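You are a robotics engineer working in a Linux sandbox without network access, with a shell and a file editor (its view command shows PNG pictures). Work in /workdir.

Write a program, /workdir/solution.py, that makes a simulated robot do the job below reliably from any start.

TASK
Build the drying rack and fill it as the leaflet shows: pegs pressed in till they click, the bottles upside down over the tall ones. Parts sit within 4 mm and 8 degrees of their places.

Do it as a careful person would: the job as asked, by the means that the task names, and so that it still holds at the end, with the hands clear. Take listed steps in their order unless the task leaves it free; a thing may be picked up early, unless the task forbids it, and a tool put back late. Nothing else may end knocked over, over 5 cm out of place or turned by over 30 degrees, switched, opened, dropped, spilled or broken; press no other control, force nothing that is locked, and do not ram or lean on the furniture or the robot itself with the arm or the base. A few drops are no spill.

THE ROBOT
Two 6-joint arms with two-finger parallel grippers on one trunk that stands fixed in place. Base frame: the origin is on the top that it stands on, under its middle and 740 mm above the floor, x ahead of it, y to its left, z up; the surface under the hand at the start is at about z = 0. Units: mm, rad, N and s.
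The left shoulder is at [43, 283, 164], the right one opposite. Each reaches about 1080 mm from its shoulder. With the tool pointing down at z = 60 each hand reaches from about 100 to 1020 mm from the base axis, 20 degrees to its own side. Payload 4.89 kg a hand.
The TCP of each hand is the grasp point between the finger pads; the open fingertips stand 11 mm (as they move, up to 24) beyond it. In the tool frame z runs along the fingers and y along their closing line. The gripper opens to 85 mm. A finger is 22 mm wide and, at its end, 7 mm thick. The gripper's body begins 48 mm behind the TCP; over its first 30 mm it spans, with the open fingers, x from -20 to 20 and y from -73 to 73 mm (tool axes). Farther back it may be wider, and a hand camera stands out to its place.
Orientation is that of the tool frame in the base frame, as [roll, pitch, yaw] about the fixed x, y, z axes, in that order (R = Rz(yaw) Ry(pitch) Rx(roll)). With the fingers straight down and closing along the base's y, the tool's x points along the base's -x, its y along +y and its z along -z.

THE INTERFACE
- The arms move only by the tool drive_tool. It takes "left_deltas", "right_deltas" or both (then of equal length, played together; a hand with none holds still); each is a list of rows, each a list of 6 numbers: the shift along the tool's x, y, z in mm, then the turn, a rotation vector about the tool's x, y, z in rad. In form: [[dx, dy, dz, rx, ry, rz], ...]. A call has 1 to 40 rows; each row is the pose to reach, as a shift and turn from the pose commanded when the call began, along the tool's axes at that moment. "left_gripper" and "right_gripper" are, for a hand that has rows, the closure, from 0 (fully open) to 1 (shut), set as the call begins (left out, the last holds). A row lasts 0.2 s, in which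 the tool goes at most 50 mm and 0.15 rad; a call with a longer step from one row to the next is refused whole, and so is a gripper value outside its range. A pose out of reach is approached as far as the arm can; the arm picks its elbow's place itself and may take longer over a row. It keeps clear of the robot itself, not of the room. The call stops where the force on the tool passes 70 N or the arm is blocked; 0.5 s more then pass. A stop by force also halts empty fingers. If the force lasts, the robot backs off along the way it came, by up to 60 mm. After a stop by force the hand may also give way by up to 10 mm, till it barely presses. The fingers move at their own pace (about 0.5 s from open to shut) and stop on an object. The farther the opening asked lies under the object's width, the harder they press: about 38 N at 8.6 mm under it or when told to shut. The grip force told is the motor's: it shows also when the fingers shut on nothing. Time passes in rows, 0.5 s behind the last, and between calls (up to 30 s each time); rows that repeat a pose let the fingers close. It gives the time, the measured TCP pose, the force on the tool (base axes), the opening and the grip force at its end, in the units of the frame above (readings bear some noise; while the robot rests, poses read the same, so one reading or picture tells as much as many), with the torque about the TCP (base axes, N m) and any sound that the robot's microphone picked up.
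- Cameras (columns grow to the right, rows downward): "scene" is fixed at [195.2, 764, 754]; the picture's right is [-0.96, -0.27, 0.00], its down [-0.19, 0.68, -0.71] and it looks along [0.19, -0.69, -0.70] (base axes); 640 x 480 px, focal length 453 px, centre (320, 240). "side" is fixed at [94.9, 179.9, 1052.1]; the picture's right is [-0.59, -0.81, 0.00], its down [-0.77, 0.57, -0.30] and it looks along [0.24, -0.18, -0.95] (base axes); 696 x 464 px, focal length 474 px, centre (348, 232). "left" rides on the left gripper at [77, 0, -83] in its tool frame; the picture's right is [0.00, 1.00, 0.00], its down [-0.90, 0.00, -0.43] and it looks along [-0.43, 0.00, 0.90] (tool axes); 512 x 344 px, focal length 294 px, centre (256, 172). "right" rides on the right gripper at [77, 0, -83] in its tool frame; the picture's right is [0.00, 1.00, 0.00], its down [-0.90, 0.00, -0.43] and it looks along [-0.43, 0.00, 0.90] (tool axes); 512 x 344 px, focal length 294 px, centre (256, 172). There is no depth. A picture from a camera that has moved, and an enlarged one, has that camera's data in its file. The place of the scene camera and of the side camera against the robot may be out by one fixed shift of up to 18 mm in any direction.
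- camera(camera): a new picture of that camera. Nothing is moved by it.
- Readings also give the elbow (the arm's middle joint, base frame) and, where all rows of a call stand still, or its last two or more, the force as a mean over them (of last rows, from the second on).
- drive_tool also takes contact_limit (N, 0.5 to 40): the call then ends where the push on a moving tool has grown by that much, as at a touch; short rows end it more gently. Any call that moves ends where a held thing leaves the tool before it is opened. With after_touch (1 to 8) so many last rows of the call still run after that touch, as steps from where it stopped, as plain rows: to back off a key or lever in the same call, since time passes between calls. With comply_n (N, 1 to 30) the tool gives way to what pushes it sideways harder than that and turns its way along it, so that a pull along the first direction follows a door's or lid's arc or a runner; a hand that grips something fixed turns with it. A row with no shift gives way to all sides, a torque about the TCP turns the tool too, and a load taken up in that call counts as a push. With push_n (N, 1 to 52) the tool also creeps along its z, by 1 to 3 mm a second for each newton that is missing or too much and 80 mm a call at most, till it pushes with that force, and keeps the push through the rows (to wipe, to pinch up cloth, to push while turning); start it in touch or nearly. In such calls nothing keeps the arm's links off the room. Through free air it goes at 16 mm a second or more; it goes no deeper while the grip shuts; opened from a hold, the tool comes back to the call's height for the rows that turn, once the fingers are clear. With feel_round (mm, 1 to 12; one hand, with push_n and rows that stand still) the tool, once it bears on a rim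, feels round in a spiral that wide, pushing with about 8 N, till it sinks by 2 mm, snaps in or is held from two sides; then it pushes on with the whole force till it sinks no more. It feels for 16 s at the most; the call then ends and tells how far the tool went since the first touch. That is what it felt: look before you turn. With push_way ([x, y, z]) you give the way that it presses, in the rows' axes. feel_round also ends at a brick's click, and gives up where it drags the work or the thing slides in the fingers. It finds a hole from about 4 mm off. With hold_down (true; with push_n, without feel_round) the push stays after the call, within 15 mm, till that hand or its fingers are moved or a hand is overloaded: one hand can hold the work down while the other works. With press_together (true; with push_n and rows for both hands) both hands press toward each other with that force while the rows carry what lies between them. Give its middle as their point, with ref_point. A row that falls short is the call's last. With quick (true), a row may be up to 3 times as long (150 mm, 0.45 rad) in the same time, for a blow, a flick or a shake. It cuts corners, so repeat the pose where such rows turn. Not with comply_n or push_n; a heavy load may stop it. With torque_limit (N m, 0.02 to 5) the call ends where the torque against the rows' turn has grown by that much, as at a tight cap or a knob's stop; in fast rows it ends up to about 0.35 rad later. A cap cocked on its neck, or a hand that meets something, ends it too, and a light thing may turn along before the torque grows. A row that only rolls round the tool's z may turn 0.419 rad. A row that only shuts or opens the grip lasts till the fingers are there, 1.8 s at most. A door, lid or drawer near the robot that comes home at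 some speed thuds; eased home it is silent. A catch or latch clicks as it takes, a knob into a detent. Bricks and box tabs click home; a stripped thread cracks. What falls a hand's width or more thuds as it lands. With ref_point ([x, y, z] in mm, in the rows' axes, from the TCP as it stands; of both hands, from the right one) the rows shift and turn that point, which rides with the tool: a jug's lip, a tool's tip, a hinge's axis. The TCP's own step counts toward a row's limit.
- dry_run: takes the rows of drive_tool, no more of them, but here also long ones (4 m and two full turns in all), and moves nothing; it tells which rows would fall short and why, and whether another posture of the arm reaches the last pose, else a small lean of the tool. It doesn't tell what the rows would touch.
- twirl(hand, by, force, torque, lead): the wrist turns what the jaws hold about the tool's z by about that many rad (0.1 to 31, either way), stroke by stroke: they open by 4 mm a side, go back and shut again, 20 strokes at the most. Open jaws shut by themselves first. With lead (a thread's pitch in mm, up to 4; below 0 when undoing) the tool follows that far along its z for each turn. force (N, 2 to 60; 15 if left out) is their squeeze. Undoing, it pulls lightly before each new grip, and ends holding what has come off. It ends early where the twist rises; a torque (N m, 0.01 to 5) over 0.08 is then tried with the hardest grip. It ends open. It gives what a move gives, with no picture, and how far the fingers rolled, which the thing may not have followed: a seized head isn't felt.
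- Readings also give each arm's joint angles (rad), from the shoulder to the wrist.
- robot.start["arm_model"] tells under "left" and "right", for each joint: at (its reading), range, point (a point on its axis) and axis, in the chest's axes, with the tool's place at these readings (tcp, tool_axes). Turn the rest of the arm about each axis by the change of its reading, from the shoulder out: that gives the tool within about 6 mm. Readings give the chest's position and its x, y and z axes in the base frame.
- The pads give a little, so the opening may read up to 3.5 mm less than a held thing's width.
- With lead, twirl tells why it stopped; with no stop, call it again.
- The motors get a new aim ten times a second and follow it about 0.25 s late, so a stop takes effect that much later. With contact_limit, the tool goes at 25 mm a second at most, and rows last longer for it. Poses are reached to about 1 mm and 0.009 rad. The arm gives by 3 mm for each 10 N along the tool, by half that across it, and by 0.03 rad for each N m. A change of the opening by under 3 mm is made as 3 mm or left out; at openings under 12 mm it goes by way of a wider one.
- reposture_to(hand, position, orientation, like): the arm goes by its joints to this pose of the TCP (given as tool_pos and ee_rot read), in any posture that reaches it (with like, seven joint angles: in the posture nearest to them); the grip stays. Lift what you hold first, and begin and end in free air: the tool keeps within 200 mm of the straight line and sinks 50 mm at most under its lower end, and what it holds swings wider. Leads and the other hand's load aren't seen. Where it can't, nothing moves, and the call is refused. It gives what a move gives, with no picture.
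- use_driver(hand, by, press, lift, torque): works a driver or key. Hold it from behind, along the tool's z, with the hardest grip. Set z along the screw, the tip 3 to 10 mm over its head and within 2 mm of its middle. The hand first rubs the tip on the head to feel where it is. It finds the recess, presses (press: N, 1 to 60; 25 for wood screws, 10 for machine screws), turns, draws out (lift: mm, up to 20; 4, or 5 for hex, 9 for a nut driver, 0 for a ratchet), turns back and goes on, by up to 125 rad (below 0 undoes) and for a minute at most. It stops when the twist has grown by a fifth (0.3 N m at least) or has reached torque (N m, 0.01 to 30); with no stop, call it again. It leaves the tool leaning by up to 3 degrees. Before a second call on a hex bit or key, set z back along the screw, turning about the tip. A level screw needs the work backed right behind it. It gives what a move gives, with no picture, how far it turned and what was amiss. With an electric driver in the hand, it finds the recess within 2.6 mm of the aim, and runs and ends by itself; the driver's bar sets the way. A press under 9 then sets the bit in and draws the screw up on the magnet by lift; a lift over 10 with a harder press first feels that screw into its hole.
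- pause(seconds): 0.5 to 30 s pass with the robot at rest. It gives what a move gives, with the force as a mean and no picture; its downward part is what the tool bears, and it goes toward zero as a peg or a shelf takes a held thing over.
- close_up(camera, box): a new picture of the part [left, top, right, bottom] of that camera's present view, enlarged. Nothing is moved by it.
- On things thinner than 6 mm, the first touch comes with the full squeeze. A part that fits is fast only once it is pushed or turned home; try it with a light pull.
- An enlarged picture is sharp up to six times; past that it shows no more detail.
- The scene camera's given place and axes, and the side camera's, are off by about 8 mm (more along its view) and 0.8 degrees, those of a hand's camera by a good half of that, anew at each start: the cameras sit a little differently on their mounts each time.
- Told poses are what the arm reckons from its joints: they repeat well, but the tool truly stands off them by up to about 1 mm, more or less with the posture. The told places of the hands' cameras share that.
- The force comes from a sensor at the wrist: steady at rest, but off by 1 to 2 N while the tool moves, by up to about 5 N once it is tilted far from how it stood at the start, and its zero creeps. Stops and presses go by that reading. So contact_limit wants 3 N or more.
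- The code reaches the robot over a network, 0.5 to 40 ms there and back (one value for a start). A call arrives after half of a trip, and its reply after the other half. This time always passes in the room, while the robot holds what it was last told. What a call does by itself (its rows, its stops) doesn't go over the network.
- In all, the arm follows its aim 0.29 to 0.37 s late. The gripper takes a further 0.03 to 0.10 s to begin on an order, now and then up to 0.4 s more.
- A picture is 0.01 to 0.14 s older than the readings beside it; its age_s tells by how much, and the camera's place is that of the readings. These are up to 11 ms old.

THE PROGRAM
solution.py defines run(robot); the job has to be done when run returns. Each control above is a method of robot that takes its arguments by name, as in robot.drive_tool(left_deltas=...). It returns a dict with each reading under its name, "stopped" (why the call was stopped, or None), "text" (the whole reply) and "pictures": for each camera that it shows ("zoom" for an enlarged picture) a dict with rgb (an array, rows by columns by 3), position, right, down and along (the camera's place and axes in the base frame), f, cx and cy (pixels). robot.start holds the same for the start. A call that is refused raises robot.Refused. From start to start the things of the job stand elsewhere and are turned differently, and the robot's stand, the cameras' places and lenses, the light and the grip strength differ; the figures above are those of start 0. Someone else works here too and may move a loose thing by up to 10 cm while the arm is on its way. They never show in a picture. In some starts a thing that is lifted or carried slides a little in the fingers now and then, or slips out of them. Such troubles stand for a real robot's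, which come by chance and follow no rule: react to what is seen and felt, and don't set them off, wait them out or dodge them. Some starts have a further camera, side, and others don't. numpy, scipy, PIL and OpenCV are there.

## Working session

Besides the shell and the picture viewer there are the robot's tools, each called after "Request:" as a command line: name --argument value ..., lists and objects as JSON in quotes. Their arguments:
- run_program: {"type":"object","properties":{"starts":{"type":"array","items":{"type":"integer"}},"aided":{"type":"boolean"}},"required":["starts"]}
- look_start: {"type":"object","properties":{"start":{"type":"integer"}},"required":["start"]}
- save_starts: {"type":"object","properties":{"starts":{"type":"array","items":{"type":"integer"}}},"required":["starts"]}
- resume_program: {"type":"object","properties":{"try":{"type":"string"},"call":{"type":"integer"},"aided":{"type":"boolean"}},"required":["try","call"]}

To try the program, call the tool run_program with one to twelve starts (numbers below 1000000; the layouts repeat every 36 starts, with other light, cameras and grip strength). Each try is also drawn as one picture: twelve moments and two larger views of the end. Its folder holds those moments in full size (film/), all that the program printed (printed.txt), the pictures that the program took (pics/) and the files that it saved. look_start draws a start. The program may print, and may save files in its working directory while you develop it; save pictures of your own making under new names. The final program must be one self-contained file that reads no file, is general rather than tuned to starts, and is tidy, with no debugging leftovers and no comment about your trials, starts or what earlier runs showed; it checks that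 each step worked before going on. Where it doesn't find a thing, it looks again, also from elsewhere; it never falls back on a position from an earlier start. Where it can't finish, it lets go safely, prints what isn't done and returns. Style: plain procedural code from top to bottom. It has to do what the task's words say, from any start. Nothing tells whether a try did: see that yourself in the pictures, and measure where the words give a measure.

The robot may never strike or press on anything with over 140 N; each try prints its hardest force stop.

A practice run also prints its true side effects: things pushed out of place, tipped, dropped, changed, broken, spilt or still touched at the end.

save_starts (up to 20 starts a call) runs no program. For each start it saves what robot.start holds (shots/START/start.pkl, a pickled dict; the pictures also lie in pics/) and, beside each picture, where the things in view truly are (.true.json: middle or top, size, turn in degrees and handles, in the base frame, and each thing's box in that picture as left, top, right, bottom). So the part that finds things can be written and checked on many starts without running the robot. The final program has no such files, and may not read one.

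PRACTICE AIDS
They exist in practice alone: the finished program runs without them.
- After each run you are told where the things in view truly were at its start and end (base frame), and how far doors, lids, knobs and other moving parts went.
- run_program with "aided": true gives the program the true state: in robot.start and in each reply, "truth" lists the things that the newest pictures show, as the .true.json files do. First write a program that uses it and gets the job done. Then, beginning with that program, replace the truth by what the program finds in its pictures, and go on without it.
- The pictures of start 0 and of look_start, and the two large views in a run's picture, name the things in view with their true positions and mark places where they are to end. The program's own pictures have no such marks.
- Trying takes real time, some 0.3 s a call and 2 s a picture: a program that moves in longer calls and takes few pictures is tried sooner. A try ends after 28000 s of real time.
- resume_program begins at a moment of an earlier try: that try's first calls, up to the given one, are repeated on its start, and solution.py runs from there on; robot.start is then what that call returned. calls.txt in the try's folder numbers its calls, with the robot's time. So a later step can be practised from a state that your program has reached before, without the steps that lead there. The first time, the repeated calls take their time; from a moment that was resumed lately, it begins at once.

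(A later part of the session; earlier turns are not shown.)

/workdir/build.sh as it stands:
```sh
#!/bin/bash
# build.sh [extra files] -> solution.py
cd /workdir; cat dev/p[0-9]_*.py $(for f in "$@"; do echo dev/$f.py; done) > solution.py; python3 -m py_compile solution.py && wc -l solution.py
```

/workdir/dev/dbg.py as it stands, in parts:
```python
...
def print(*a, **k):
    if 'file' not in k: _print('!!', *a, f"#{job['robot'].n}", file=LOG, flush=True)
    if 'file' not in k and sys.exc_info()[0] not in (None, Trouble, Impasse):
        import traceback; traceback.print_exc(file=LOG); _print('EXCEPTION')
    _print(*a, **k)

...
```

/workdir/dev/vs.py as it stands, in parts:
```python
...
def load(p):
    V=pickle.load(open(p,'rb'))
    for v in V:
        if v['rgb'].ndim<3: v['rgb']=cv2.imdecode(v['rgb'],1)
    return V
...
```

```bash
cd /workdir; cat dev/p3_vision.py dev/p4_finding.py
```

```text
# ---------------------------------------------------------------- pictures

def close_up(hand, corner, size):
    """An enlarged part of a hand camera's picture."""
    area = [float(v) for v in np.r_[corner, np.add(corner, size)]]
    return job["robot"].close_up(camera=hand, box=area)["pictures"]["zoom"]


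def make_view(hand, shot, rgb):
    """A picture with its camera, and with the pixels marked that show the robot itself."""
    view = {"hand": hand, "posture": posture(hand), "f": shot["f"], "centre": np.array([shot["cx"], shot["cy"]]) - 0.5,
            "mount": stray(hand, posture(hand)) @ frame(shot["position"], shot["along"], shot["right"]),
            "rgb": rgb, "smooth": cv2.GaussianBlur(rgb.astype(np.float32), (0, 0), 0.8), "maps": {}}
    eye, shapes = camera(view)[:3, 3], []
    for arm in HANDS:
        middles, radii, limb, limbs = arm_balls(arm, posture(arm), gap(arm))
        base = np.linspace(*limbs[0, 0], 5)
        for middle, radius in zip(np.r_[middles[0, limb < 9], base], np.r_[radii[limb < 9], [LIMB_RADII[0] + 12] * 5]):
            distance = np.linalg.norm(middle - eye)
            if distance > radius + 6:
                spread = (radius + 1) / np.sqrt(distance ** 2 - (radius + 1) ** 2)
                shapes.append(apply(frame(eye, middle - eye), (distance - radius) * (spread * ROUND + Z)))
        shapes += [corners(box(tool(arm), np.add(spans, (-1.2, 1.2)))) for spans in finger_boxes(gap(arm))]
    view["depth"] = paint(view, shapes + [corners(solid) for solid in MAST_FOOT])
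    view["robot"] = view["depth"] > 0
    return view


def wide_view(hand):
    """All that a hand camera sees, at twice its resolution."""
    half = PICTURE / 2
    tiles = [[close_up(hand, half * (column, row), half) for column in (0, 1)] for row in (0, 1)]
    return make_view(hand, tiles[0][0], np.vstack([np.hstack([tile["rgb"] for tile in row]) for row in tiles]))


def near_view(hand, points, border=12.0):
    """A close picture of the place of some points."""
    lens = {"hand": hand, "mount": tool(hand) @ CAMERA, "f": job["focal"][hand], "centre": PICTURE / 2}
    pixels, scale = project(lens, points)
    low = np.clip(pixels.min(0) - border / scale.min(), 0, PICTURE)
    high = np.clip(pixels.max(0) + border / scale.min(), 0, PICTURE)
    size = PICTURE * np.clip(((high - low) / PICTURE).max(), 0.25, 1)
    shot = close_up(hand, np.clip((low + high - size) / 2, 0, PICTURE - size), size)
    return make_view(hand, shot, shot["rgb"])


def camera(view):
    return view["mount"] @ job["correction"][view["hand"]]


def project(view, points):
    """Where points appear in a view, and how many mm a pixel spans there."""
    local = apply(np.linalg.inv(camera(view)), points)
    scale = np.maximum(local[..., 2], 3.0) / view["f"]
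    return view["centre"] + local[..., :2] / scale[..., None], scale


def on_level(view, pixels, height):
    """The points at this height that appear at these pixels."""
    pose = camera(view)
    rays = ((np.asarray(pixels) - view["centre"]) / view["f"]) @ pose[:3, :2].T + pose[:3, 2]
    return pose[:3, 3] + rays * (height - pose[2, 3]) / np.minimum(rays[..., 2:], -0.02)


def corners(solid):
    """Points round a solid."""
    outer = np.r_[ROUND - Z, ROUND + Z] if solid[15] else np.array(list(itertools.product((-1, 1), repeat=3)))
    return solid[:3] + (outer * solid[12:15]) @ solid[3:12].reshape(3, 3)


def paint(view, shapes):
    """For each pixel, how far ahead the nearest of some convex shapes begins that covers it; 0 where none does."""
    depth, inward = np.zeros(view["rgb"].shape[:2], np.uint16), np.linalg.inv(camera(view))
    for local in sorted((apply(inward, points) for points in shapes), key=lambda local: -local[:, 2].min()):
        if unit(local.mean(0))[2] > 0.1:
            pixels = np.clip(view["centre"] + view["f"] * local[:, :2] / np.maximum(local[:, 2:], 1), -2e4, 2e4)
            cv2.fillConvexPoly(depth, cv2.convexHull(np.int32(pixels * 8)), max(local[:, 2].min(), 1), cv2.LINE_8, 3)
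    return depth


def sample(image, pixels):
    pixels = np.float32(pixels)
    return cv2.remap(image, pixels[..., 0], pixels[..., 1], cv2.INTER_LINEAR, borderMode=cv2.BORDER_REPLICATE)


def colour_map(view, colour):
    """From 0 to 1, how surely each pixel has a colour. In shade or in glare, the pale blue is never sure."""
    if colour not in view["maps"]:
        red, green, blue = cv2.split(view["smooth"] * np.float32(job["balance"][view["hand"]]))
        total = red + green + blue + 12
        levels = red[::4, ::4]
        light = red / (np.median(levels[levels >= 0.4 * np.percentile(levels, 85)]) + 0.1)
        redness, yellowness = (red - green) / total, (red + green - 2 * blue) / total
        bounds = [a * redness + b * yellowness + c * light + d for a, b, c, d in COLOURS[colour]]
        least, most = 0, 1
        if colour == "blue":
            least, most = 0.5 * colour_map(view, "shaded blue"), 1 - np.float32(view["smooth"][..., 0] > GLARE) / 2
        view["maps"][colour] = np.clip(np.min(bounds, 0) + 0.5, least, most)
    return view["maps"][colour]


# ---------------------------------------------------------------- outlines

def round_outline(outline, eye, spacing):
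    """Points on the visible outline of a turned part, and the outward normals of its surface there."""
    profile = np.array(outline, float)
    bore = profile[:, 1].min() if np.array_equal(profile[0], profile[-1]) else 0.0
    outer = profile[:2] if bore else profile
    if not bore:
        profile = np.r_[[(profile[0, 0], 0)], profile, [(profile[-1, 0], 0)]]
    slopes = np.diff(profile, axis=0)
    normals = unit(slopes[:, ::-1] * (-1, 1))
    away, bearing = np.hypot(*eye[:2]), np.arctan2(eye[1], eye[0])
    found = []
    for i, (start, slope, normal) in enumerate(zip(profile, slopes, normals)):
        level = normal @ start - normal[0] * eye[2]
        if abs(level) < abs(normal[1]) * away and start[1] > bore:
            count = int(np.linalg.norm(slope) / spacing)
            for place in start + slope * ((np.arange(count) + 0.5) / max(count, 1))[:, None]:
                found += [np.r_[place, normal, side * np.arccos(level / normal[1] / away)] for side in (1, -1)]
        if start[1] > 0 and slopes[i - 1, 1] * slope[0] > slopes[i - 1, 0] * slope[1]:
            turns = np.linspace(-np.pi, np.pi, int(2 * np.pi * start[1] / spacing) + 6, endpoint=False)
            sight = np.column_stack([np.full(len(turns), eye[2]), away * np.cos(turns)]) - start
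            before, after = sight @ normals[i - 1], sight @ normal
            mixed = np.abs(after)[:, None] * normals[i - 1] + np.abs(before)[:, None] * normal
            found += [np.r_[start, unit(m), t] for m, t in zip(mixed[before * after < 0], turns[before * after < 0])]
    height, radius, up, out, around = np.array(found).reshape(-1, 5).T
    outward = np.column_stack([np.cos(around + bearing), np.sin(around + bearing), 0 * around])
    points, normals = outward * radius[:, None] + np.outer(height, Z), outward * out[:, None] + np.outer(up, Z)
    reach = np.linspace(-1, 1, 61)[:, None] * np.hypot(outer[-1, 0], 2 * outer[:, 1].max())
    rays = (points + 0.6 * normals)[:, None] + reach * unit(eye - points)[:, None]
    across = np.hypot(rays[..., 0], rays[..., 1])
    clear = ~((across >= bore) & (across < np.interp(rays[..., 2], *outer.T, left=0, right=0))).any(1)
    return points[clear], normals[clear]


def flat_outline(half, low, high, eye, spacing):
    """Points on the outline of a flat block, short of its corners, and the outward normals there."""
    points, normals = [], []
    for (across, along), side in itertools.product(((0, 1), (1, 0)), (1, -1)):
        outward, lengthwise = side * np.eye(3)[across], np.eye(3)[along]
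        middle = outward * half[across] + Z * (low if eye @ outward > half[across] else high)
        normal = unit(np.cross(lengthwise, eye - middle))
        for place in np.arange(12 - half[along], half[along] - 12, spacing):
            points.append(middle + place * lengthwise)
            normals.append(normal * np.sign(normal @ outward))
    return np.array(points), np.array(normals)


def circle_outline(middle, radius, eye, is_fine):
    """Points on a level circle, such as the edge of a hole, and the normals there, which point inward."""
    ring = np.r_[ROUND, apply(turn(np.pi / 24 * Z), ROUND)] if is_fine else ROUND
    points = middle + radius * ring
    normals = unit(np.cross(np.cross(Z, ring), eye - points))
    return points, -normals * np.sign((normals * ring).sum(1))[:, None]


def outlines(thing, eye):
    """The outlines of a thing as seen from a point of its own frame: points, normals and colour of each."""
    kind = thing["kind"]
    if kind in BLOCKS:
        found = [flat_outline(*BLOCKS[kind], eye, 6.0) + (COLOUR[kind],)]
        for colour, sockets in (("yellow", YELLOW_SOCKETS), ("green", GREEN_SOCKETS)) if kind == "deck" else ():
            for place in np.column_stack([sockets, np.zeros(len(sockets))]):
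                points, normals = round_outline(SOCKET, eye - place, 2.5)
                found.append((points + place, normals, colour))
        for x, y, _, top in STANDS[:-1] if kind == "board" else ():
            found.append(circle_outline((x - np.mean(BOARD[0]), y, top), STAND_BORE, eye, True) + (None,))
        return found
    foot = Z * LENGTH[kind] / 2
    points, normals = round_outline(OUTLINES[kind], eye + foot, 1.2 + LENGTH[kind] / 60)
    plain = points[:, 2] < (BRISTLES if kind == "brush" else np.inf)
    found = [(points[plain] - foot, normals[plain], COLOUR[kind]), (points[~plain] - foot, normals[~plain], None)]
    for end, radius in MOUTHS.get(kind, ()):
        if eye[2] * end > LENGTH[kind] / 2 + 0.4 * np.hypot(*eye[:2]):
            found.append(circle_outline(end * foot, radius, eye, kind in RINGS) + (None,))
    return found


def find_edges(thing, view, solids, reach):
    """Look across the outlines of a thing for edges, up to reach mm to either side.

    Gives the outline points that are in sight, their normals, how far outside of each the edge lies, how clear
    the edge is, and how well the colours fit on its two sides; and the share of the points that is in sight.
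    """
    pose, eye = thing["pose"], camera(view)[:3, 3]
    parts = outlines(thing, apply(np.linalg.inv(pose), [eye])[0])
    points = apply(pose, np.concatenate([part[0] for part in parts]))
    normals = np.concatenate([part[1] for part in parts]) @ pose[:3, :3].T
    pixels, scale = project(view, points)
    seen = ((pixels > 4) & (pixels < np.array(view["rgb"].shape[1::-1]) - 5)).all(1)
    cover = view["depth"][tuple(np.int32(pixels[seen]).T[::-1])]
    seen[seen] = (cover == 0) | (cover > scale[seen] * view["f"])
    if seen.any():
        rays = points[seen, None] + unit(eye - points[seen])[:, None] * np.geomspace(2, 170, 36)[:, None]
        seen[seen] = distances(rays, solids).min(1) > -1.0
    if seen.sum() < 6:
        return np.zeros((0, 3)), np.zeros((0, 3)), np.zeros(0), np.zeros(0), np.zeros(0), 0.0
    across = project(view, points + normals)[0] - pixels
    step = np.maximum(reach / 8, 0.6 * scale)
    offsets = np.arange(-12, 13)
    lines = pixels[:, None] + (step[:, None] * offsets)[..., None] * across[:, None]
    rgb = sample(view["smooth"], lines)
    change = np.linalg.norm(rgb[:, 2:] - rgb[:, :-2], axis=-1) / (rgb[:, 1:-1].mean(-1) + 25)
    inside, contrast, core = np.full((len(points), 19), 0.6), np.ones((len(points), 19)), np.zeros(len(points))
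    ends = np.cumsum([len(part[0]) for part in parts])
    for (part, _, colour), end in zip(parts, ends):
        if colour and len(part):
            some = slice(end - len(part), end)
            member = sample(colour_map(view, colour), lines[some])
            inside[some] = np.maximum(member[:, :-6], member[:, 1:-5])
            contrast[some] = 1 - 0.8 * np.minimum(member[:, 6:], member[:, 5:-1])
            core[some] = sample(colour_map(view, colour), (pixels - 2.2 * across)[None, some])[0]
    peak = (change[:, 2:-2] >= change[:, 1:-3]) & (change[:, 2:-2] >= change[:, 3:-1])
    clear = change[:, 2:-2] / (change[:, 2:-2] + 0.12) * peak
    near = np.exp(-0.5 * (step[:, None] * offsets[3:-3] / np.maximum(reach, 2 * scale)[:, None]) ** 2)
    best, rows = np.argmax(clear * (inside * contrast + 0.2) * near, 1), np.arange(len(points))
    before, top, after = [change[rows, best + k] for k in (1, 2, 3)]
    outside = (best - 9 + np.clip((after - before) / (4 * top - 2 * before - 2 * after + 1e-6), -0.5, 0.5)) * step
    fits = np.maximum(inside[rows, best], 0.6 * core) * contrast[rows, best]
    return points[seen], normals[seen], outside[seen], clear[rows, best][seen], fits[seen], seen.mean()


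def fit(thing, views, reaches=(5, 3, 2, 1.2, 1.2), doubt=(30, 30, 4, 0.15)):
    """A copy of the thing, moved till its outlines lie on the edges in the views, with marks for that match.

    doubt tells how far it may be from its given pose: along x, y and z, and in tilt. The marks are "match" and
    "in sight", from 0 to 1.
    """
    start, thing = thing["pose"], dict(thing)
    others = [other for other in job["things"]
              if other["kind"] != thing["kind"]
              or len(SEATS.get(other["kind"], ())) > 1 and np.linalg.norm(place_of(other) - start[:3, 3]) > 9]
    others += [held(arm) for arm, load in job["load"].items() if load and load["kind"] != thing["kind"]]
    solids = job["fixtures"] + [solid for other in others for solid in part_solids(other)]
    solids = [solid for solid in solids if solid[2] + solid[14] > 13 and thing["kind"] != "leaflet"]
    trust = 1 / np.r_[doubt, doubt[3], 1.0]
    for reach in reaches:
        pose = thing["pose"]
        moved = np.r_[pose[:3, 3] - start[:3, 3], Rotation.from_matrix(pose[:3, :3] @ start[:3, :3].T).as_rotvec()]
        rows, gaps, marks = [np.diag(trust)], [-trust * moved], []
        for view in views:
            points, normals, outside, clear, fits, share = find_edges(thing, view, solids, reach)
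            blur = 0.45 + 0.5 * project(view, pose[None, :3, 3])[1][0]
            weight = clear * (fits + 0.2) / (1 + (outside / (0.3 * reach + 0.5 * blur)) ** 2)
            weight = np.sqrt(weight / (len(points) + 30)) * 5 / blur
            rows.append(np.hstack([normals, np.cross(points - pose[:3, 3], normals)]) * weight[:, None])
            gaps.append(outside * weight)
            hits = np.minimum(clear / 0.4, 1) * (0.3 + 0.7 * np.minimum(fits / 0.6, 1))
            marks.append((hits @ np.exp(-0.5 * (outside / blur) ** 2) / (len(points) + 2), share))
        change = np.linalg.lstsq(np.vstack(rows), np.hstack(gaps), rcond=None)[0]
        thing["pose"] = turn(change[3:], pose[:3, 3] + change[:3]) @ shifted(pose, -pose[:3, 3])
    matches, shares = np.array(marks).T
    thing["match"], thing["in sight"] = matches @ shares / (shares.sum() + 1e-6), shares.max()
    return thing


# ---------------------------------------------------------------- finding things
< truncated lines 261-300 >
...idth] == label)[:, ::-1] + (left, top))
    return found


def find_tray(view):
    """The tray, if all of it shows; or None."""
    for pixels in blobs((colour_map(view, "teal") > 0.5) & ~view["robot"], 3000)[:1]:
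        middle, size, degrees = cv2.minAreaRect(np.float32(on_level(view, pixels, TRAY_RIM)[:, :2]))
        short = turn(np.radians(degrees + 90 * (size[0] > size[1])) * Z)[:3, 0]
        tray = {"kind": "tray", "pose": frame(np.r_[middle, 0], Z, short * np.sign(short[0]))}
        tray = fit(tray, [view], (8, 5, 3, 2), (30, 30, 4, 0.001))
        return tray if is_clear(tray) and np.allclose(sorted(size), np.multiply(TRAY_HALF, 2), atol=25) else None
    return None


def find_deck(view, level=BOARD[2][1] + DECK_THICKNESS):
    """The deck, by the pattern of its sockets, with its face at about this height; or None."""
    spots = [[on_level(view, pixels.mean(0), level + SOCKET_HEIGHT) for pixels in
              blobs((colour_map(view, colour) > 0.5) & ~view["robot"], 40)[:20]] for colour in ("yellow", "green")]
    poses = []
    for yellow, green, a, b in itertools.product(*spots, SOCKET_TOPS[:4], SOCKET_TOPS[4:]):
        if abs(np.linalg.norm(green - yellow) - np.linalg.norm(b - a)) < 12:
            pose = frame((green + yellow) / 2, Z, green - yellow) @ np.linalg.inv(frame((a + b) / 2, Z, b - a))
            farther = np.linalg.norm(b - a) / np.linalg.norm(green - yellow) - 1
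            poses.append(shifted(pose, farther * ((green + yellow) / 2 - camera(view)[:3, 3])))
    if not poses:
        return None
    pixels = project(view, apply(np.array(poses), (SOCKET_TOPS[:, None] + 5.5 * ROUND[::3]).reshape(-1, 3)))[0]
    votes = (sample(colour_map(view, "yellow"), pixels[:, :32]).sum(1)
             + sample(colour_map(view, "green"), pixels[:, 32:]).sum(1))
    hidden = sample(np.pad(np.float32(view["robot"]), 1, constant_values=1), pixels + 1).sum(1)
    decks = [fit({"kind": "deck", "pose": poses[best]}, [view], (8, 6, 4, 3, 2), (30, 30, 15, 0.15))
             for best in {np.argmax(votes), np.argmax(votes + 0.2 * hidden)} if votes[best] > 22]
    return max(filter(is_clear, decks), key=lambda deck: deck["match"], default=None)


def find_leaflet(views):
    """Note where the leaflet leans behind the tray; or, if no view tells, all the room that it may take."""
    tries = [{"kind": "leaflet", "pose": job["board"] @ frame(LEAFLET_MIDDLE + y * Y, LEAFLET_FACING)}
             for y in range(-90, 91, 30)]
    fits = [fit(leaflet, views, (25, 15, 8, 4, 2), (20, 40, 2, 0.01)) for leaflet in tries if views]
    fits = sorted((leaflet for leaflet in fits if leaflet["match"] > 0.3), key=lambda leaflet: -leaflet["match"])
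    for leaflet in known("leaflet"):
        forget(leaflet)
    job["things"] += fits[:1] or [tries[0], tries[-1]]


def silhouette(view, thing, only_coloured=False):
    """A mask of the pixels that a part covers."""
    kind = thing["kind"]
    rims = [apply(thing["pose"], radius * ROUND + (height - LENGTH[kind] / 2) * Z) for height, radius in OUTLINES[kind]]
    if only_coloured and kind in RINGS:
        hole = np.logical_and(paint(view, [rims[2]]), paint(view, [rims[3]]))
        return np.uint8((paint(view, [np.r_[rims[0], rims[1]]]) > 0) & ~hole)
    parts = [np.r_[a, b] for a, b in zip(rims, rims[1:])]
    if only_coloured and kind == "brush":
        return np.uint8((paint(view, parts[:2]) > 0) & (paint(view, parts[3:]) == 0))
    return np.uint8(paint(view, parts) > 0)


def ground(point):
    """The height of the deck, a rail, the board or the table under a point."""
    floors = [(deck["pose"], [(-h, h) for h in DECK_HALF], place_of(deck)[2]) for deck in known("deck")]
    floors += [(job["board"], spans[:2], spans[2][1]) for spans in RAILS + [BOARD]]
    for pose, spans, height in floors:
        if all(low < value < high for value, (low, high) in zip(apply(np.linalg.inv(pose), [point])[0], spans)):
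            return height
    return 0.0


def resting_height(kind, axis):
    """How high the middle of a part is above its lowest point."""
    return LENGTH[kind] / 2 * abs(axis[2]) + RADIUS[kind] * np.hypot(*axis[:2])


def settle(thing):
    """Take the noise out of the pose of a lying peg, a flat ring or the standing brush, as they rest on the ground."""
    kind, axis = thing["kind"], thing["pose"][:3, 2]
    stands = kind in RINGS + ("brush",) and axis[2] > 0.98
    if thing["views"] and (stands or "peg" in kind and abs(axis[2]) < 0.2):
        height, axis = (LENGTH[kind] / 2, Z) if stands else (RADIUS[kind], axis * (1, 1, 0))
        pose = frame(np.r_[place_of(thing)[:2], ground(place_of(thing)) + height], axis)
        resting = fit(dict(thing, pose=pose), thing["views"], (3, 2, 1.2), (5, 5, 0.05, 0.001))
        ends = apply(resting["pose"], np.outer((-0.4, 0.4), LENGTH[kind] * Z))
        is_better = resting["match"] > thing["match"] - 0.08 or place_of(thing)[2] < pose[2, 3] - 1
        if (is_better and agrees(thing, resting, 25 if kind == "brush" else 5, 12)
                and (stands or distances(ends, job["fixtures"]).min() > 3)):
            thing.update(resting)


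def slide_onto(view, thing, evidence, pixels):
    """Slide a part over the table till its shape best covers a patch of its colour; gives a score and the part."""
    shape = silhouette(view, thing, only_coloured=True)
    left, top, width, tall = cv2.boundingRect(shape)
    (middle,), (scale,) = project(view, [place_of(thing)])
    shrink = min(1.0, scale / (1.0 if thing["kind"] in RINGS else RADIUS[thing["kind"]] / 5))
    if min(width, tall) * shrink < 4:
        return 0.0, thing
    low, high = np.maximum(pixels.min(0) - (width, tall), 0), pixels.max(0) + (width, tall)
    patch, shape = [cv2.resize(np.float32(image), None, None, shrink, shrink, cv2.INTER_AREA) for image in
                    (evidence[low[1]:high[1], low[0]:high[0]], shape[top:top + tall, left:left + width])]
    shape = np.pad(shape, 4)
    whole = cv2.fillConvexPoly(shape.copy(), cv2.convexHull(cv2.findNonZero(shape)), 1)
    band = cv2.dilate(whole, np.ones((5, 5))) - whole
    response = cv2.filter2D(patch, -1, shape / shape.sum() - 0.6 * band / band.sum(), anchor=(4, 4),
                            borderType=cv2.BORDER_CONSTANT)
    _, score, _, corner = cv2.minMaxLoc(response)
    place = on_level(view, middle + np.divide(corner, shrink) + low - (left, top), place_of(thing)[2])
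    covered = min(shape.sum() / shrink ** 2 / len(pixels), 1)
    return score + 0.1 * covered, dict(thing, pose=shifted(thing["pose"], place - place_of(thing)))


def guesses(view, kind, evidence, pixels, families):
    """Ways for a part to rest that would explain a patch of its colour: the best from each family of axes."""
    def guess(axis, middle):
        height = resting_height(kind, axis)
        floor = ground(on_level(view, middle, DECK_LEVEL / 2 + height) - (axis[2] > 0) * LENGTH[kind] / 2 * axis)
        place = on_level(view, middle, floor + height)
        return slide_onto(view, {"kind": kind, "pose": frame(place, axis)}, evidence, pixels)

    rough = [sorted((guess(axis, pixels.mean(0)) for axis in axes), key=lambda entry: -entry[0]) for axes in families]
    found = [guess(thing["pose"][:3, 2], project(view, [place_of(thing)])[0][0])
             for family in rough for _, thing in family[:2]]
    return [thing for score, thing in found if score > max(0.33, max(entry[0] for entry in found) - 0.2)]


def best_fit(candidates, views):
    """The best of some poses of a part, each tried both ways round, though a slim one never stands on its tip.

    A poor fit is tried again from nearby.
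    """
    def best_of(things):
        things = things + [upended(thing) for thing in things if thing["kind"] not in RINGS + ("deck",)]
        things = [thing for thing in things if thing["kind"] not in SLIM or thing["pose"][2, 2] > -0.85]
        return max((fit(thing, views) for thing in things), key=lambda thing: thing["match"] + 0.2 * thing["in sight"])

    best = best_of(candidates)
    if best["kind"] == "collar" and best["match"] < 0.85:
        return best_of([best] + [dict(thing, pose=shifted(thing["pose"], 3.5 * way))
                                 for thing in candidates for way in ROUND[::4]])
    if abs(best["pose"][2, 2]) < 0.5 and (best["kind"] == "brush" or 0.4 < best["match"] < 0.75):
        return best_of([dict(best, pose=best["pose"] @ turn(0 * Z, by * Z)) for by in (0, -8, 8, -16, 16)])
    return best


def recognise(view, kind, evidence, pixels):
    """The part that shows as a patch of its colour, or None. One that has fallen may also lean on something."""
    best = None
    for families in (AT_REST, LEANING) if kind in job["fallen"] else (AT_REST,):
        candidates = [] if best and best["match"] > 0.8 else guesses(view, kind, evidence, pixels, families)
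        found = best_fit(candidates, [view]) if candidates else None
        if found and is_clear(found) and (best is None or found["match"] > best["match"] + 0.04):
            best = found
    return best


def mouth_end(holder, view):
    """1 if the dark mouth of the holder is at its top, -1 if it is at the other end, 0 if the view does not tell."""
    pose, half = fit(holder, [view], (3, 2, 1.2), (3, 3, 3, 0.1))["pose"], LENGTH["holder"] / 2
    eye = apply(np.linalg.inv(pose), [camera(view)[:3, 3]])[0]
    pixels = project(view, apply(pose, np.sign(eye[2]) * half * Z + np.multiply.outer((11, 14.5), ROUND)))[0]
    shows = sample(np.pad(colour_map(view, "teal") * ~view["robot"], 1), pixels + 1)[1] > 0.5
    if abs(eye[2]) < half + 0.22 * np.hypot(*eye[:2]) or shows.mean() < 0.75:
        return 0
    inside, rim = sample(view["smooth"], pixels).sum(-1) + 10
    return np.sign(eye[2] * (np.median(rim / inside) - 1.3))


def right_way_round(thing, views):
    """A part, or the same upended if the views show it so. The holder is told by its mouth alone."""
    if thing["kind"] != "holder":
        return best_fit([thing], views)
    return upended(thing) if sum(mouth_end(thing, view) for view in views) < 0 else thing


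def is_on_table(point):
    x, y, _ = apply(np.linalg.inv(job["board"]), [point])[0]
    return -370 < x < 400 and abs(y) < 590 and np.hypot(*point[:2]) > 65


def is_on_deck(thing):
    places = [apply(np.linalg.inv(deck["pose"]), [place_of(thing)])[0] for deck in known("deck") if deck is not thing]
    return any((np.abs(place[:2]) < np.add(DECK_HALF, 10)).all() for place in places)


def detect(view, kind, explained):
    """Add the parts of a kind that show in a view outside the explained pixels, and mark their pixels too."""
    member = colour_map(view, COLOUR[kind])
    for pixels in blobs((member > 0.5) | view["robot"], 25) if COLOUR[kind] == "black" else ():
        explained[tuple(pixels.T[::-1])] |= view["robot"][tuple(pixels.T[::-1])].any()
    for _ in range(2):
        count = len(job["things"])
        for pixels in blobs((member > 0.5) & ~explained, 25)[:25]:
            place = on_level(view, pixels.mean(0), 20)
            area = (~explained[tuple(pixels.T[::-1])]).sum() * project(view, [place])[1][0] ** 2
            if not (0.4 * RADIUS[kind] ** 2 + 70 < area < 60000 and is_on_table(place)):
                continue
            thing = recognise(view, kind, np.where(explained, 0, member - 0.5), pixels)
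            if thing is None or not is_on_table(place_of(thing)):
                continue
            taken = [solid for other in known(kind) for solid in part_solids(other)] if kind in RINGS else room_solids()
            if distances(thing["pose"][None, :3, 3], taken)[0] > LENGTH[kind] / 2 * (kind in RINGS) - 2:
                job["things"].append(dict(thing, views=[view]))
                explained |= cv2.dilate(silhouette(view, thing), np.ones((5, 5))) > 0
        if len(job["things"]) == count:
            break


def scan(view):
    """Bring what is known of the loose parts up to date with a view. Till a camera is calibrated, it only
    serves to find the deck."""
    if view["hand"] in job["calibrated"]:
        follow_board(view)
        for thing in loose():
            again = fit(thing, [view], (4, 2, 1.5), (4, 4, 3, 0.1))
            if sum(np.linalg.norm(place_of(other) - place_of(thing)) < 10 for other in loose(thing["kind"])) > 1:
                forget(thing)
            elif is_clear(again):
                thing["views"] = thing["views"][-1:] + [view]
                thing.update(fit(thing, thing["views"], (3, 2, 1.2)))
            elif again["in sight"] > 0.7 and again["match"] < 0.35:
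                forget(thing)
            elif again["in sight"] > 0.45 and len(thing["views"]) == 1 and is_on_deck(thing):
                forget(thing)
    deck = None if known("deck") else find_deck(view)
    if deck is not None:
        job["things"].append(dict(deck, views=[]))
    if view["hand"] not in job["calibrated"] or not known("deck"):
        return
    follow_deck()
    explained = view["robot"].copy()
    for thing in job["things"]:
        if thing["kind"] in OUTLINES:
            mask = silhouette(view, thing)
        else:
            coloured = {"deck": slice(2, None), "tray": slice(5 if loose("deck") else 4)}.get(thing["kind"], slice(1))
            mask = paint(view, [corners(solid) for solid in part_solids(thing)[coloured]])
        explained |= cv2.dilate(mask, np.ones((5, 5))) > 0
    for kind in ("bottle", "brush", "green peg", "holder", "yellow peg", "seal", "collar"):
        detect(view, kind, explained)
    view["maps"].clear()


def balance_colours(view, tray):
    """Take the colour cast of a camera from the bare board beside the tray."""
    spots = [(x, y, BOARD[2][1]) for x in np.r_[-118:-85:8, 90:180:8] for y in range(-120, 121, 8)]
    pixels = np.int32(project(view, apply(tray["pose"], spots))[0])
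    pixels = pixels[((pixels >= 0) & (pixels < view["rgb"].shape[1::-1])).all(1)]
    wood = np.median(view["rgb"][tuple(pixels.T[::-1])][~view["robot"][tuple(pixels.T[::-1])]], 0)
    job["balance"][view["hand"]] = WOOD * wood[1] / wood
    view["maps"].clear()


def set_fixtures(pose):
    """The table, the furniture and all that is fixed on the board, from the pose of the tray's place on it."""
    job["board"] = pose = shifted(pose, -pose[2, 3] * Z)
    job["fixtures"] = [box(np.eye(4), ((-900, 900), (-2000, 2000), (-100, 0)))]
    job["fixtures"] += [box(pose, spans) for spans in [BOARD] + RAILS + CHOCKS + FURNITURE]
    job["fixtures"] += [cylinder(*apply(pose, [(x, y, 0), (x, y, top)]), radius) for x, y, radius, top in STANDS]


def follow_board(view):
    """The tray has some play on the board, and the board on the table; so its own edges and stands are looked for."""
    middle = frame(np.mean(BOARD[0]) * X)
    board = fit({"kind": "board", "pose": job["board"] @ middle}, [view], (5, 3, 2, 1.2), (1, 1, 0.01, 0.0001))
    if board["match"] > 0.4 and board["in sight"] > 0.15:
        set_fixtures(board["pose"] @ np.linalg.inv(middle))
```

```bash
cd /workdir; cat > /tmp/mos.py <<'E'
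import sys,glob,json,cv2,numpy as np
def wide(run,first):
    fs=sorted(glob.glob(f'/workdir/runs/{run}/pics/*_zoom.json'),key=lambda f:int(f.split('/')[-1].split('_')[0]))
    fs=[f for f in fs if int(f.split('/')[-1].split('_')[0])>=first]
    out=[];i=0
    while i+3<len(fs):
        js=[json.load(open(f)) for f in fs[i:i+4]]
        if js[0]['cx']==512 and js[0]['cy']==344 and js[3]['cx']==0:
            t=[cv2.imread(f[:-4]+'png') for f in fs[i:i+4]]
            out.append((int(fs[i].split('/')[-1].split('_')[0]),js[0],np.vstack([np.hstack(t[:2]),np.hstack(t[2:])])));i+=4
        else: i+=1
    return out
def sheet(W,cols,scale,name='/workdir/m.png'):
    ims=[]
    for n,j,im in W:
        im=cv2.resize(im,None,fx=scale,fy=scale,interpolation=cv2.INTER_AREA); cv2.putText(im,f"{n} {np.round(j['position']).astype(int)}",(4,14),0,0.45,(0,255,255),1,cv2.LINE_AA); ims.append(im)
    ims+=[0*ims[0]]*(-len(ims)%cols)
    cv2.imwrite(name,np.vstack([np.hstack(ims[k:k+cols]) for k in range(0,len(ims),cols)]))
if __name__=='__main__':
    W=wide(sys.argv[1],int(sys.argv[2])); print(len(W),[w[0] for w in W]); sheet(W[:int(sys.argv[3])],int(sys.argv[4]),float(sys.argv[5]))
E
python3 /tmp/mos.py 053_start612347 510 12 3 0.5
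```

```text
47 [510, 515, 520, 526, 531, 536, 541, 546, 551, 556, 561, 566, 572, 577, 582, 587, 592, 597, 602, 607, 612, 617, 622, 628, 633, 638, 643, 648, 653, 658, 663, 668, 673, 678, 684, 689, 694, 700, 705, 710, 716, 721, 727, 733, 738, 743, 748]
```

View /workdir/m.png

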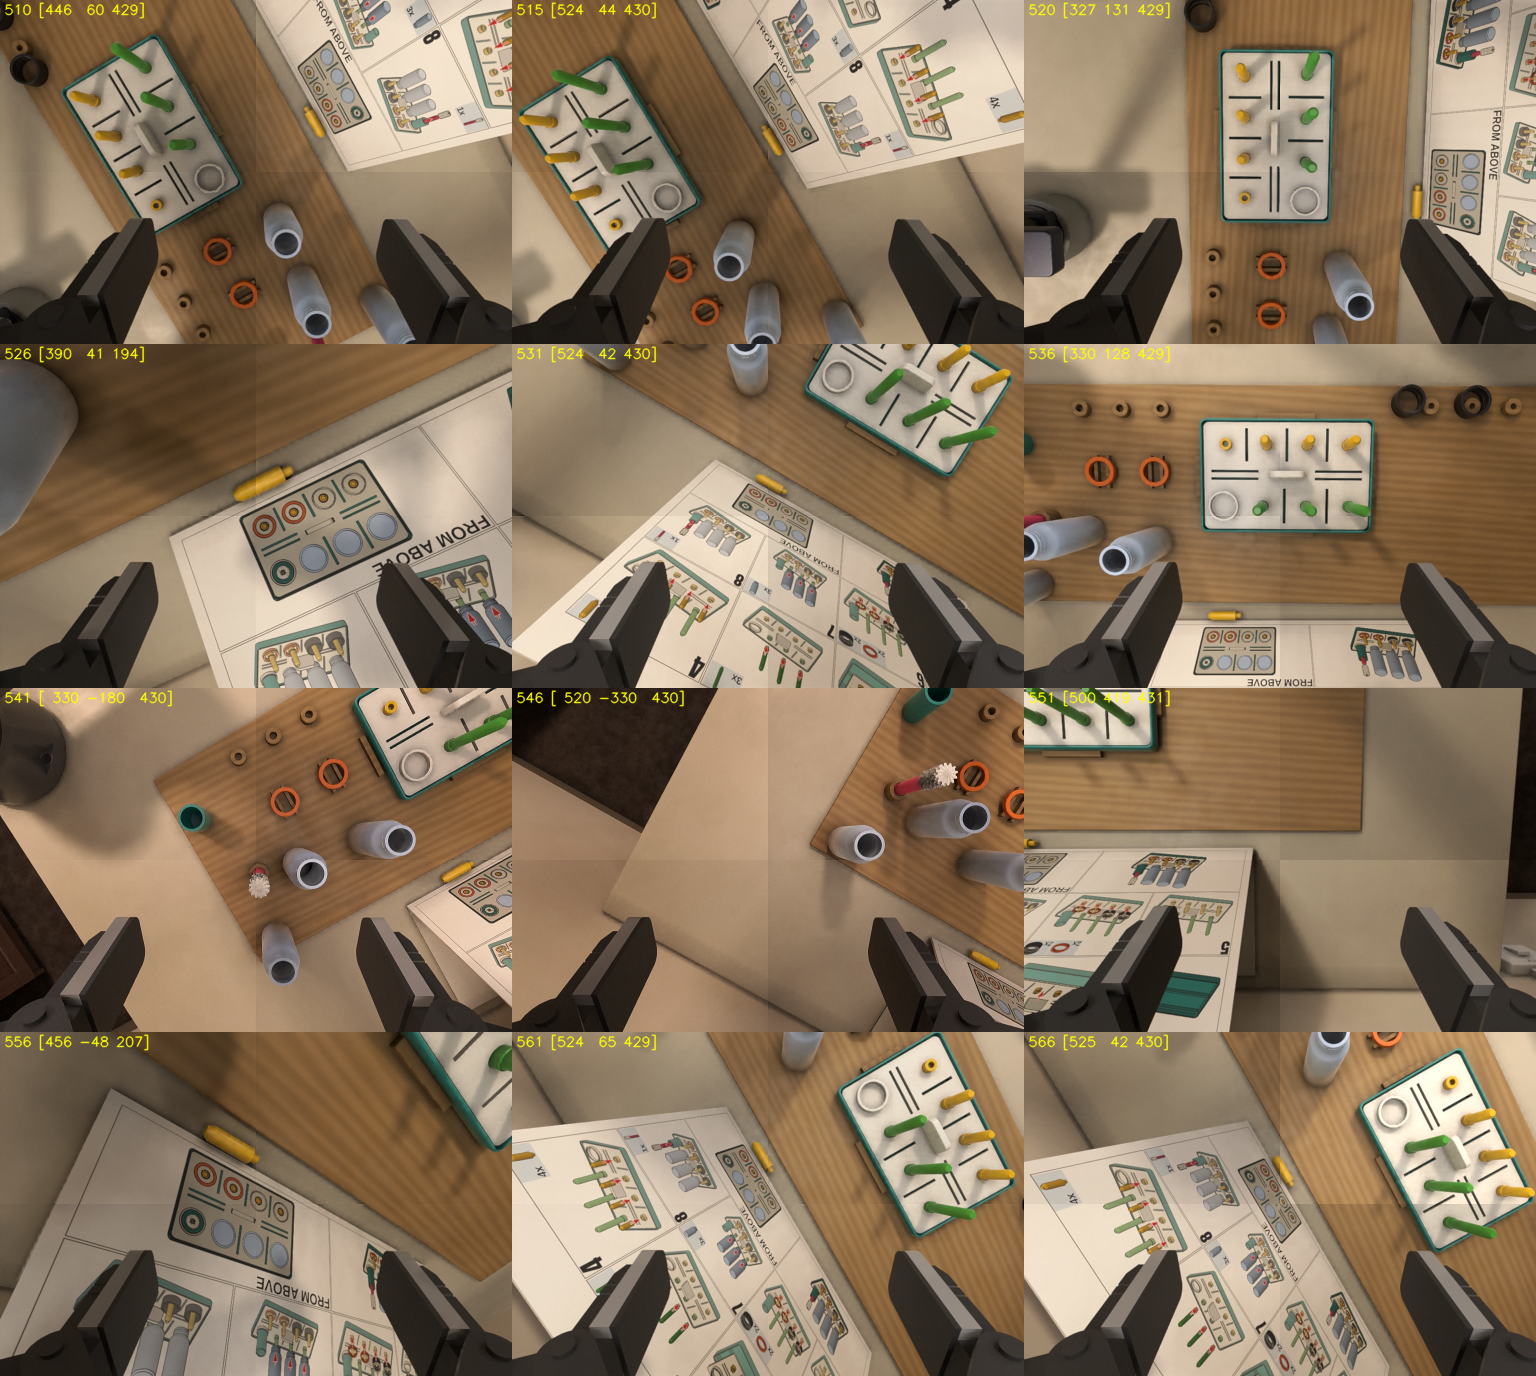

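```bash
cd /workdir
./build.sh dbg e7; python3 -c "print([s%36 for s in (612347,810003,820017,830025,840031,850044)])"
```

```text
2357 solution.py
[23, 3, 9, 9, 7, 12]
```

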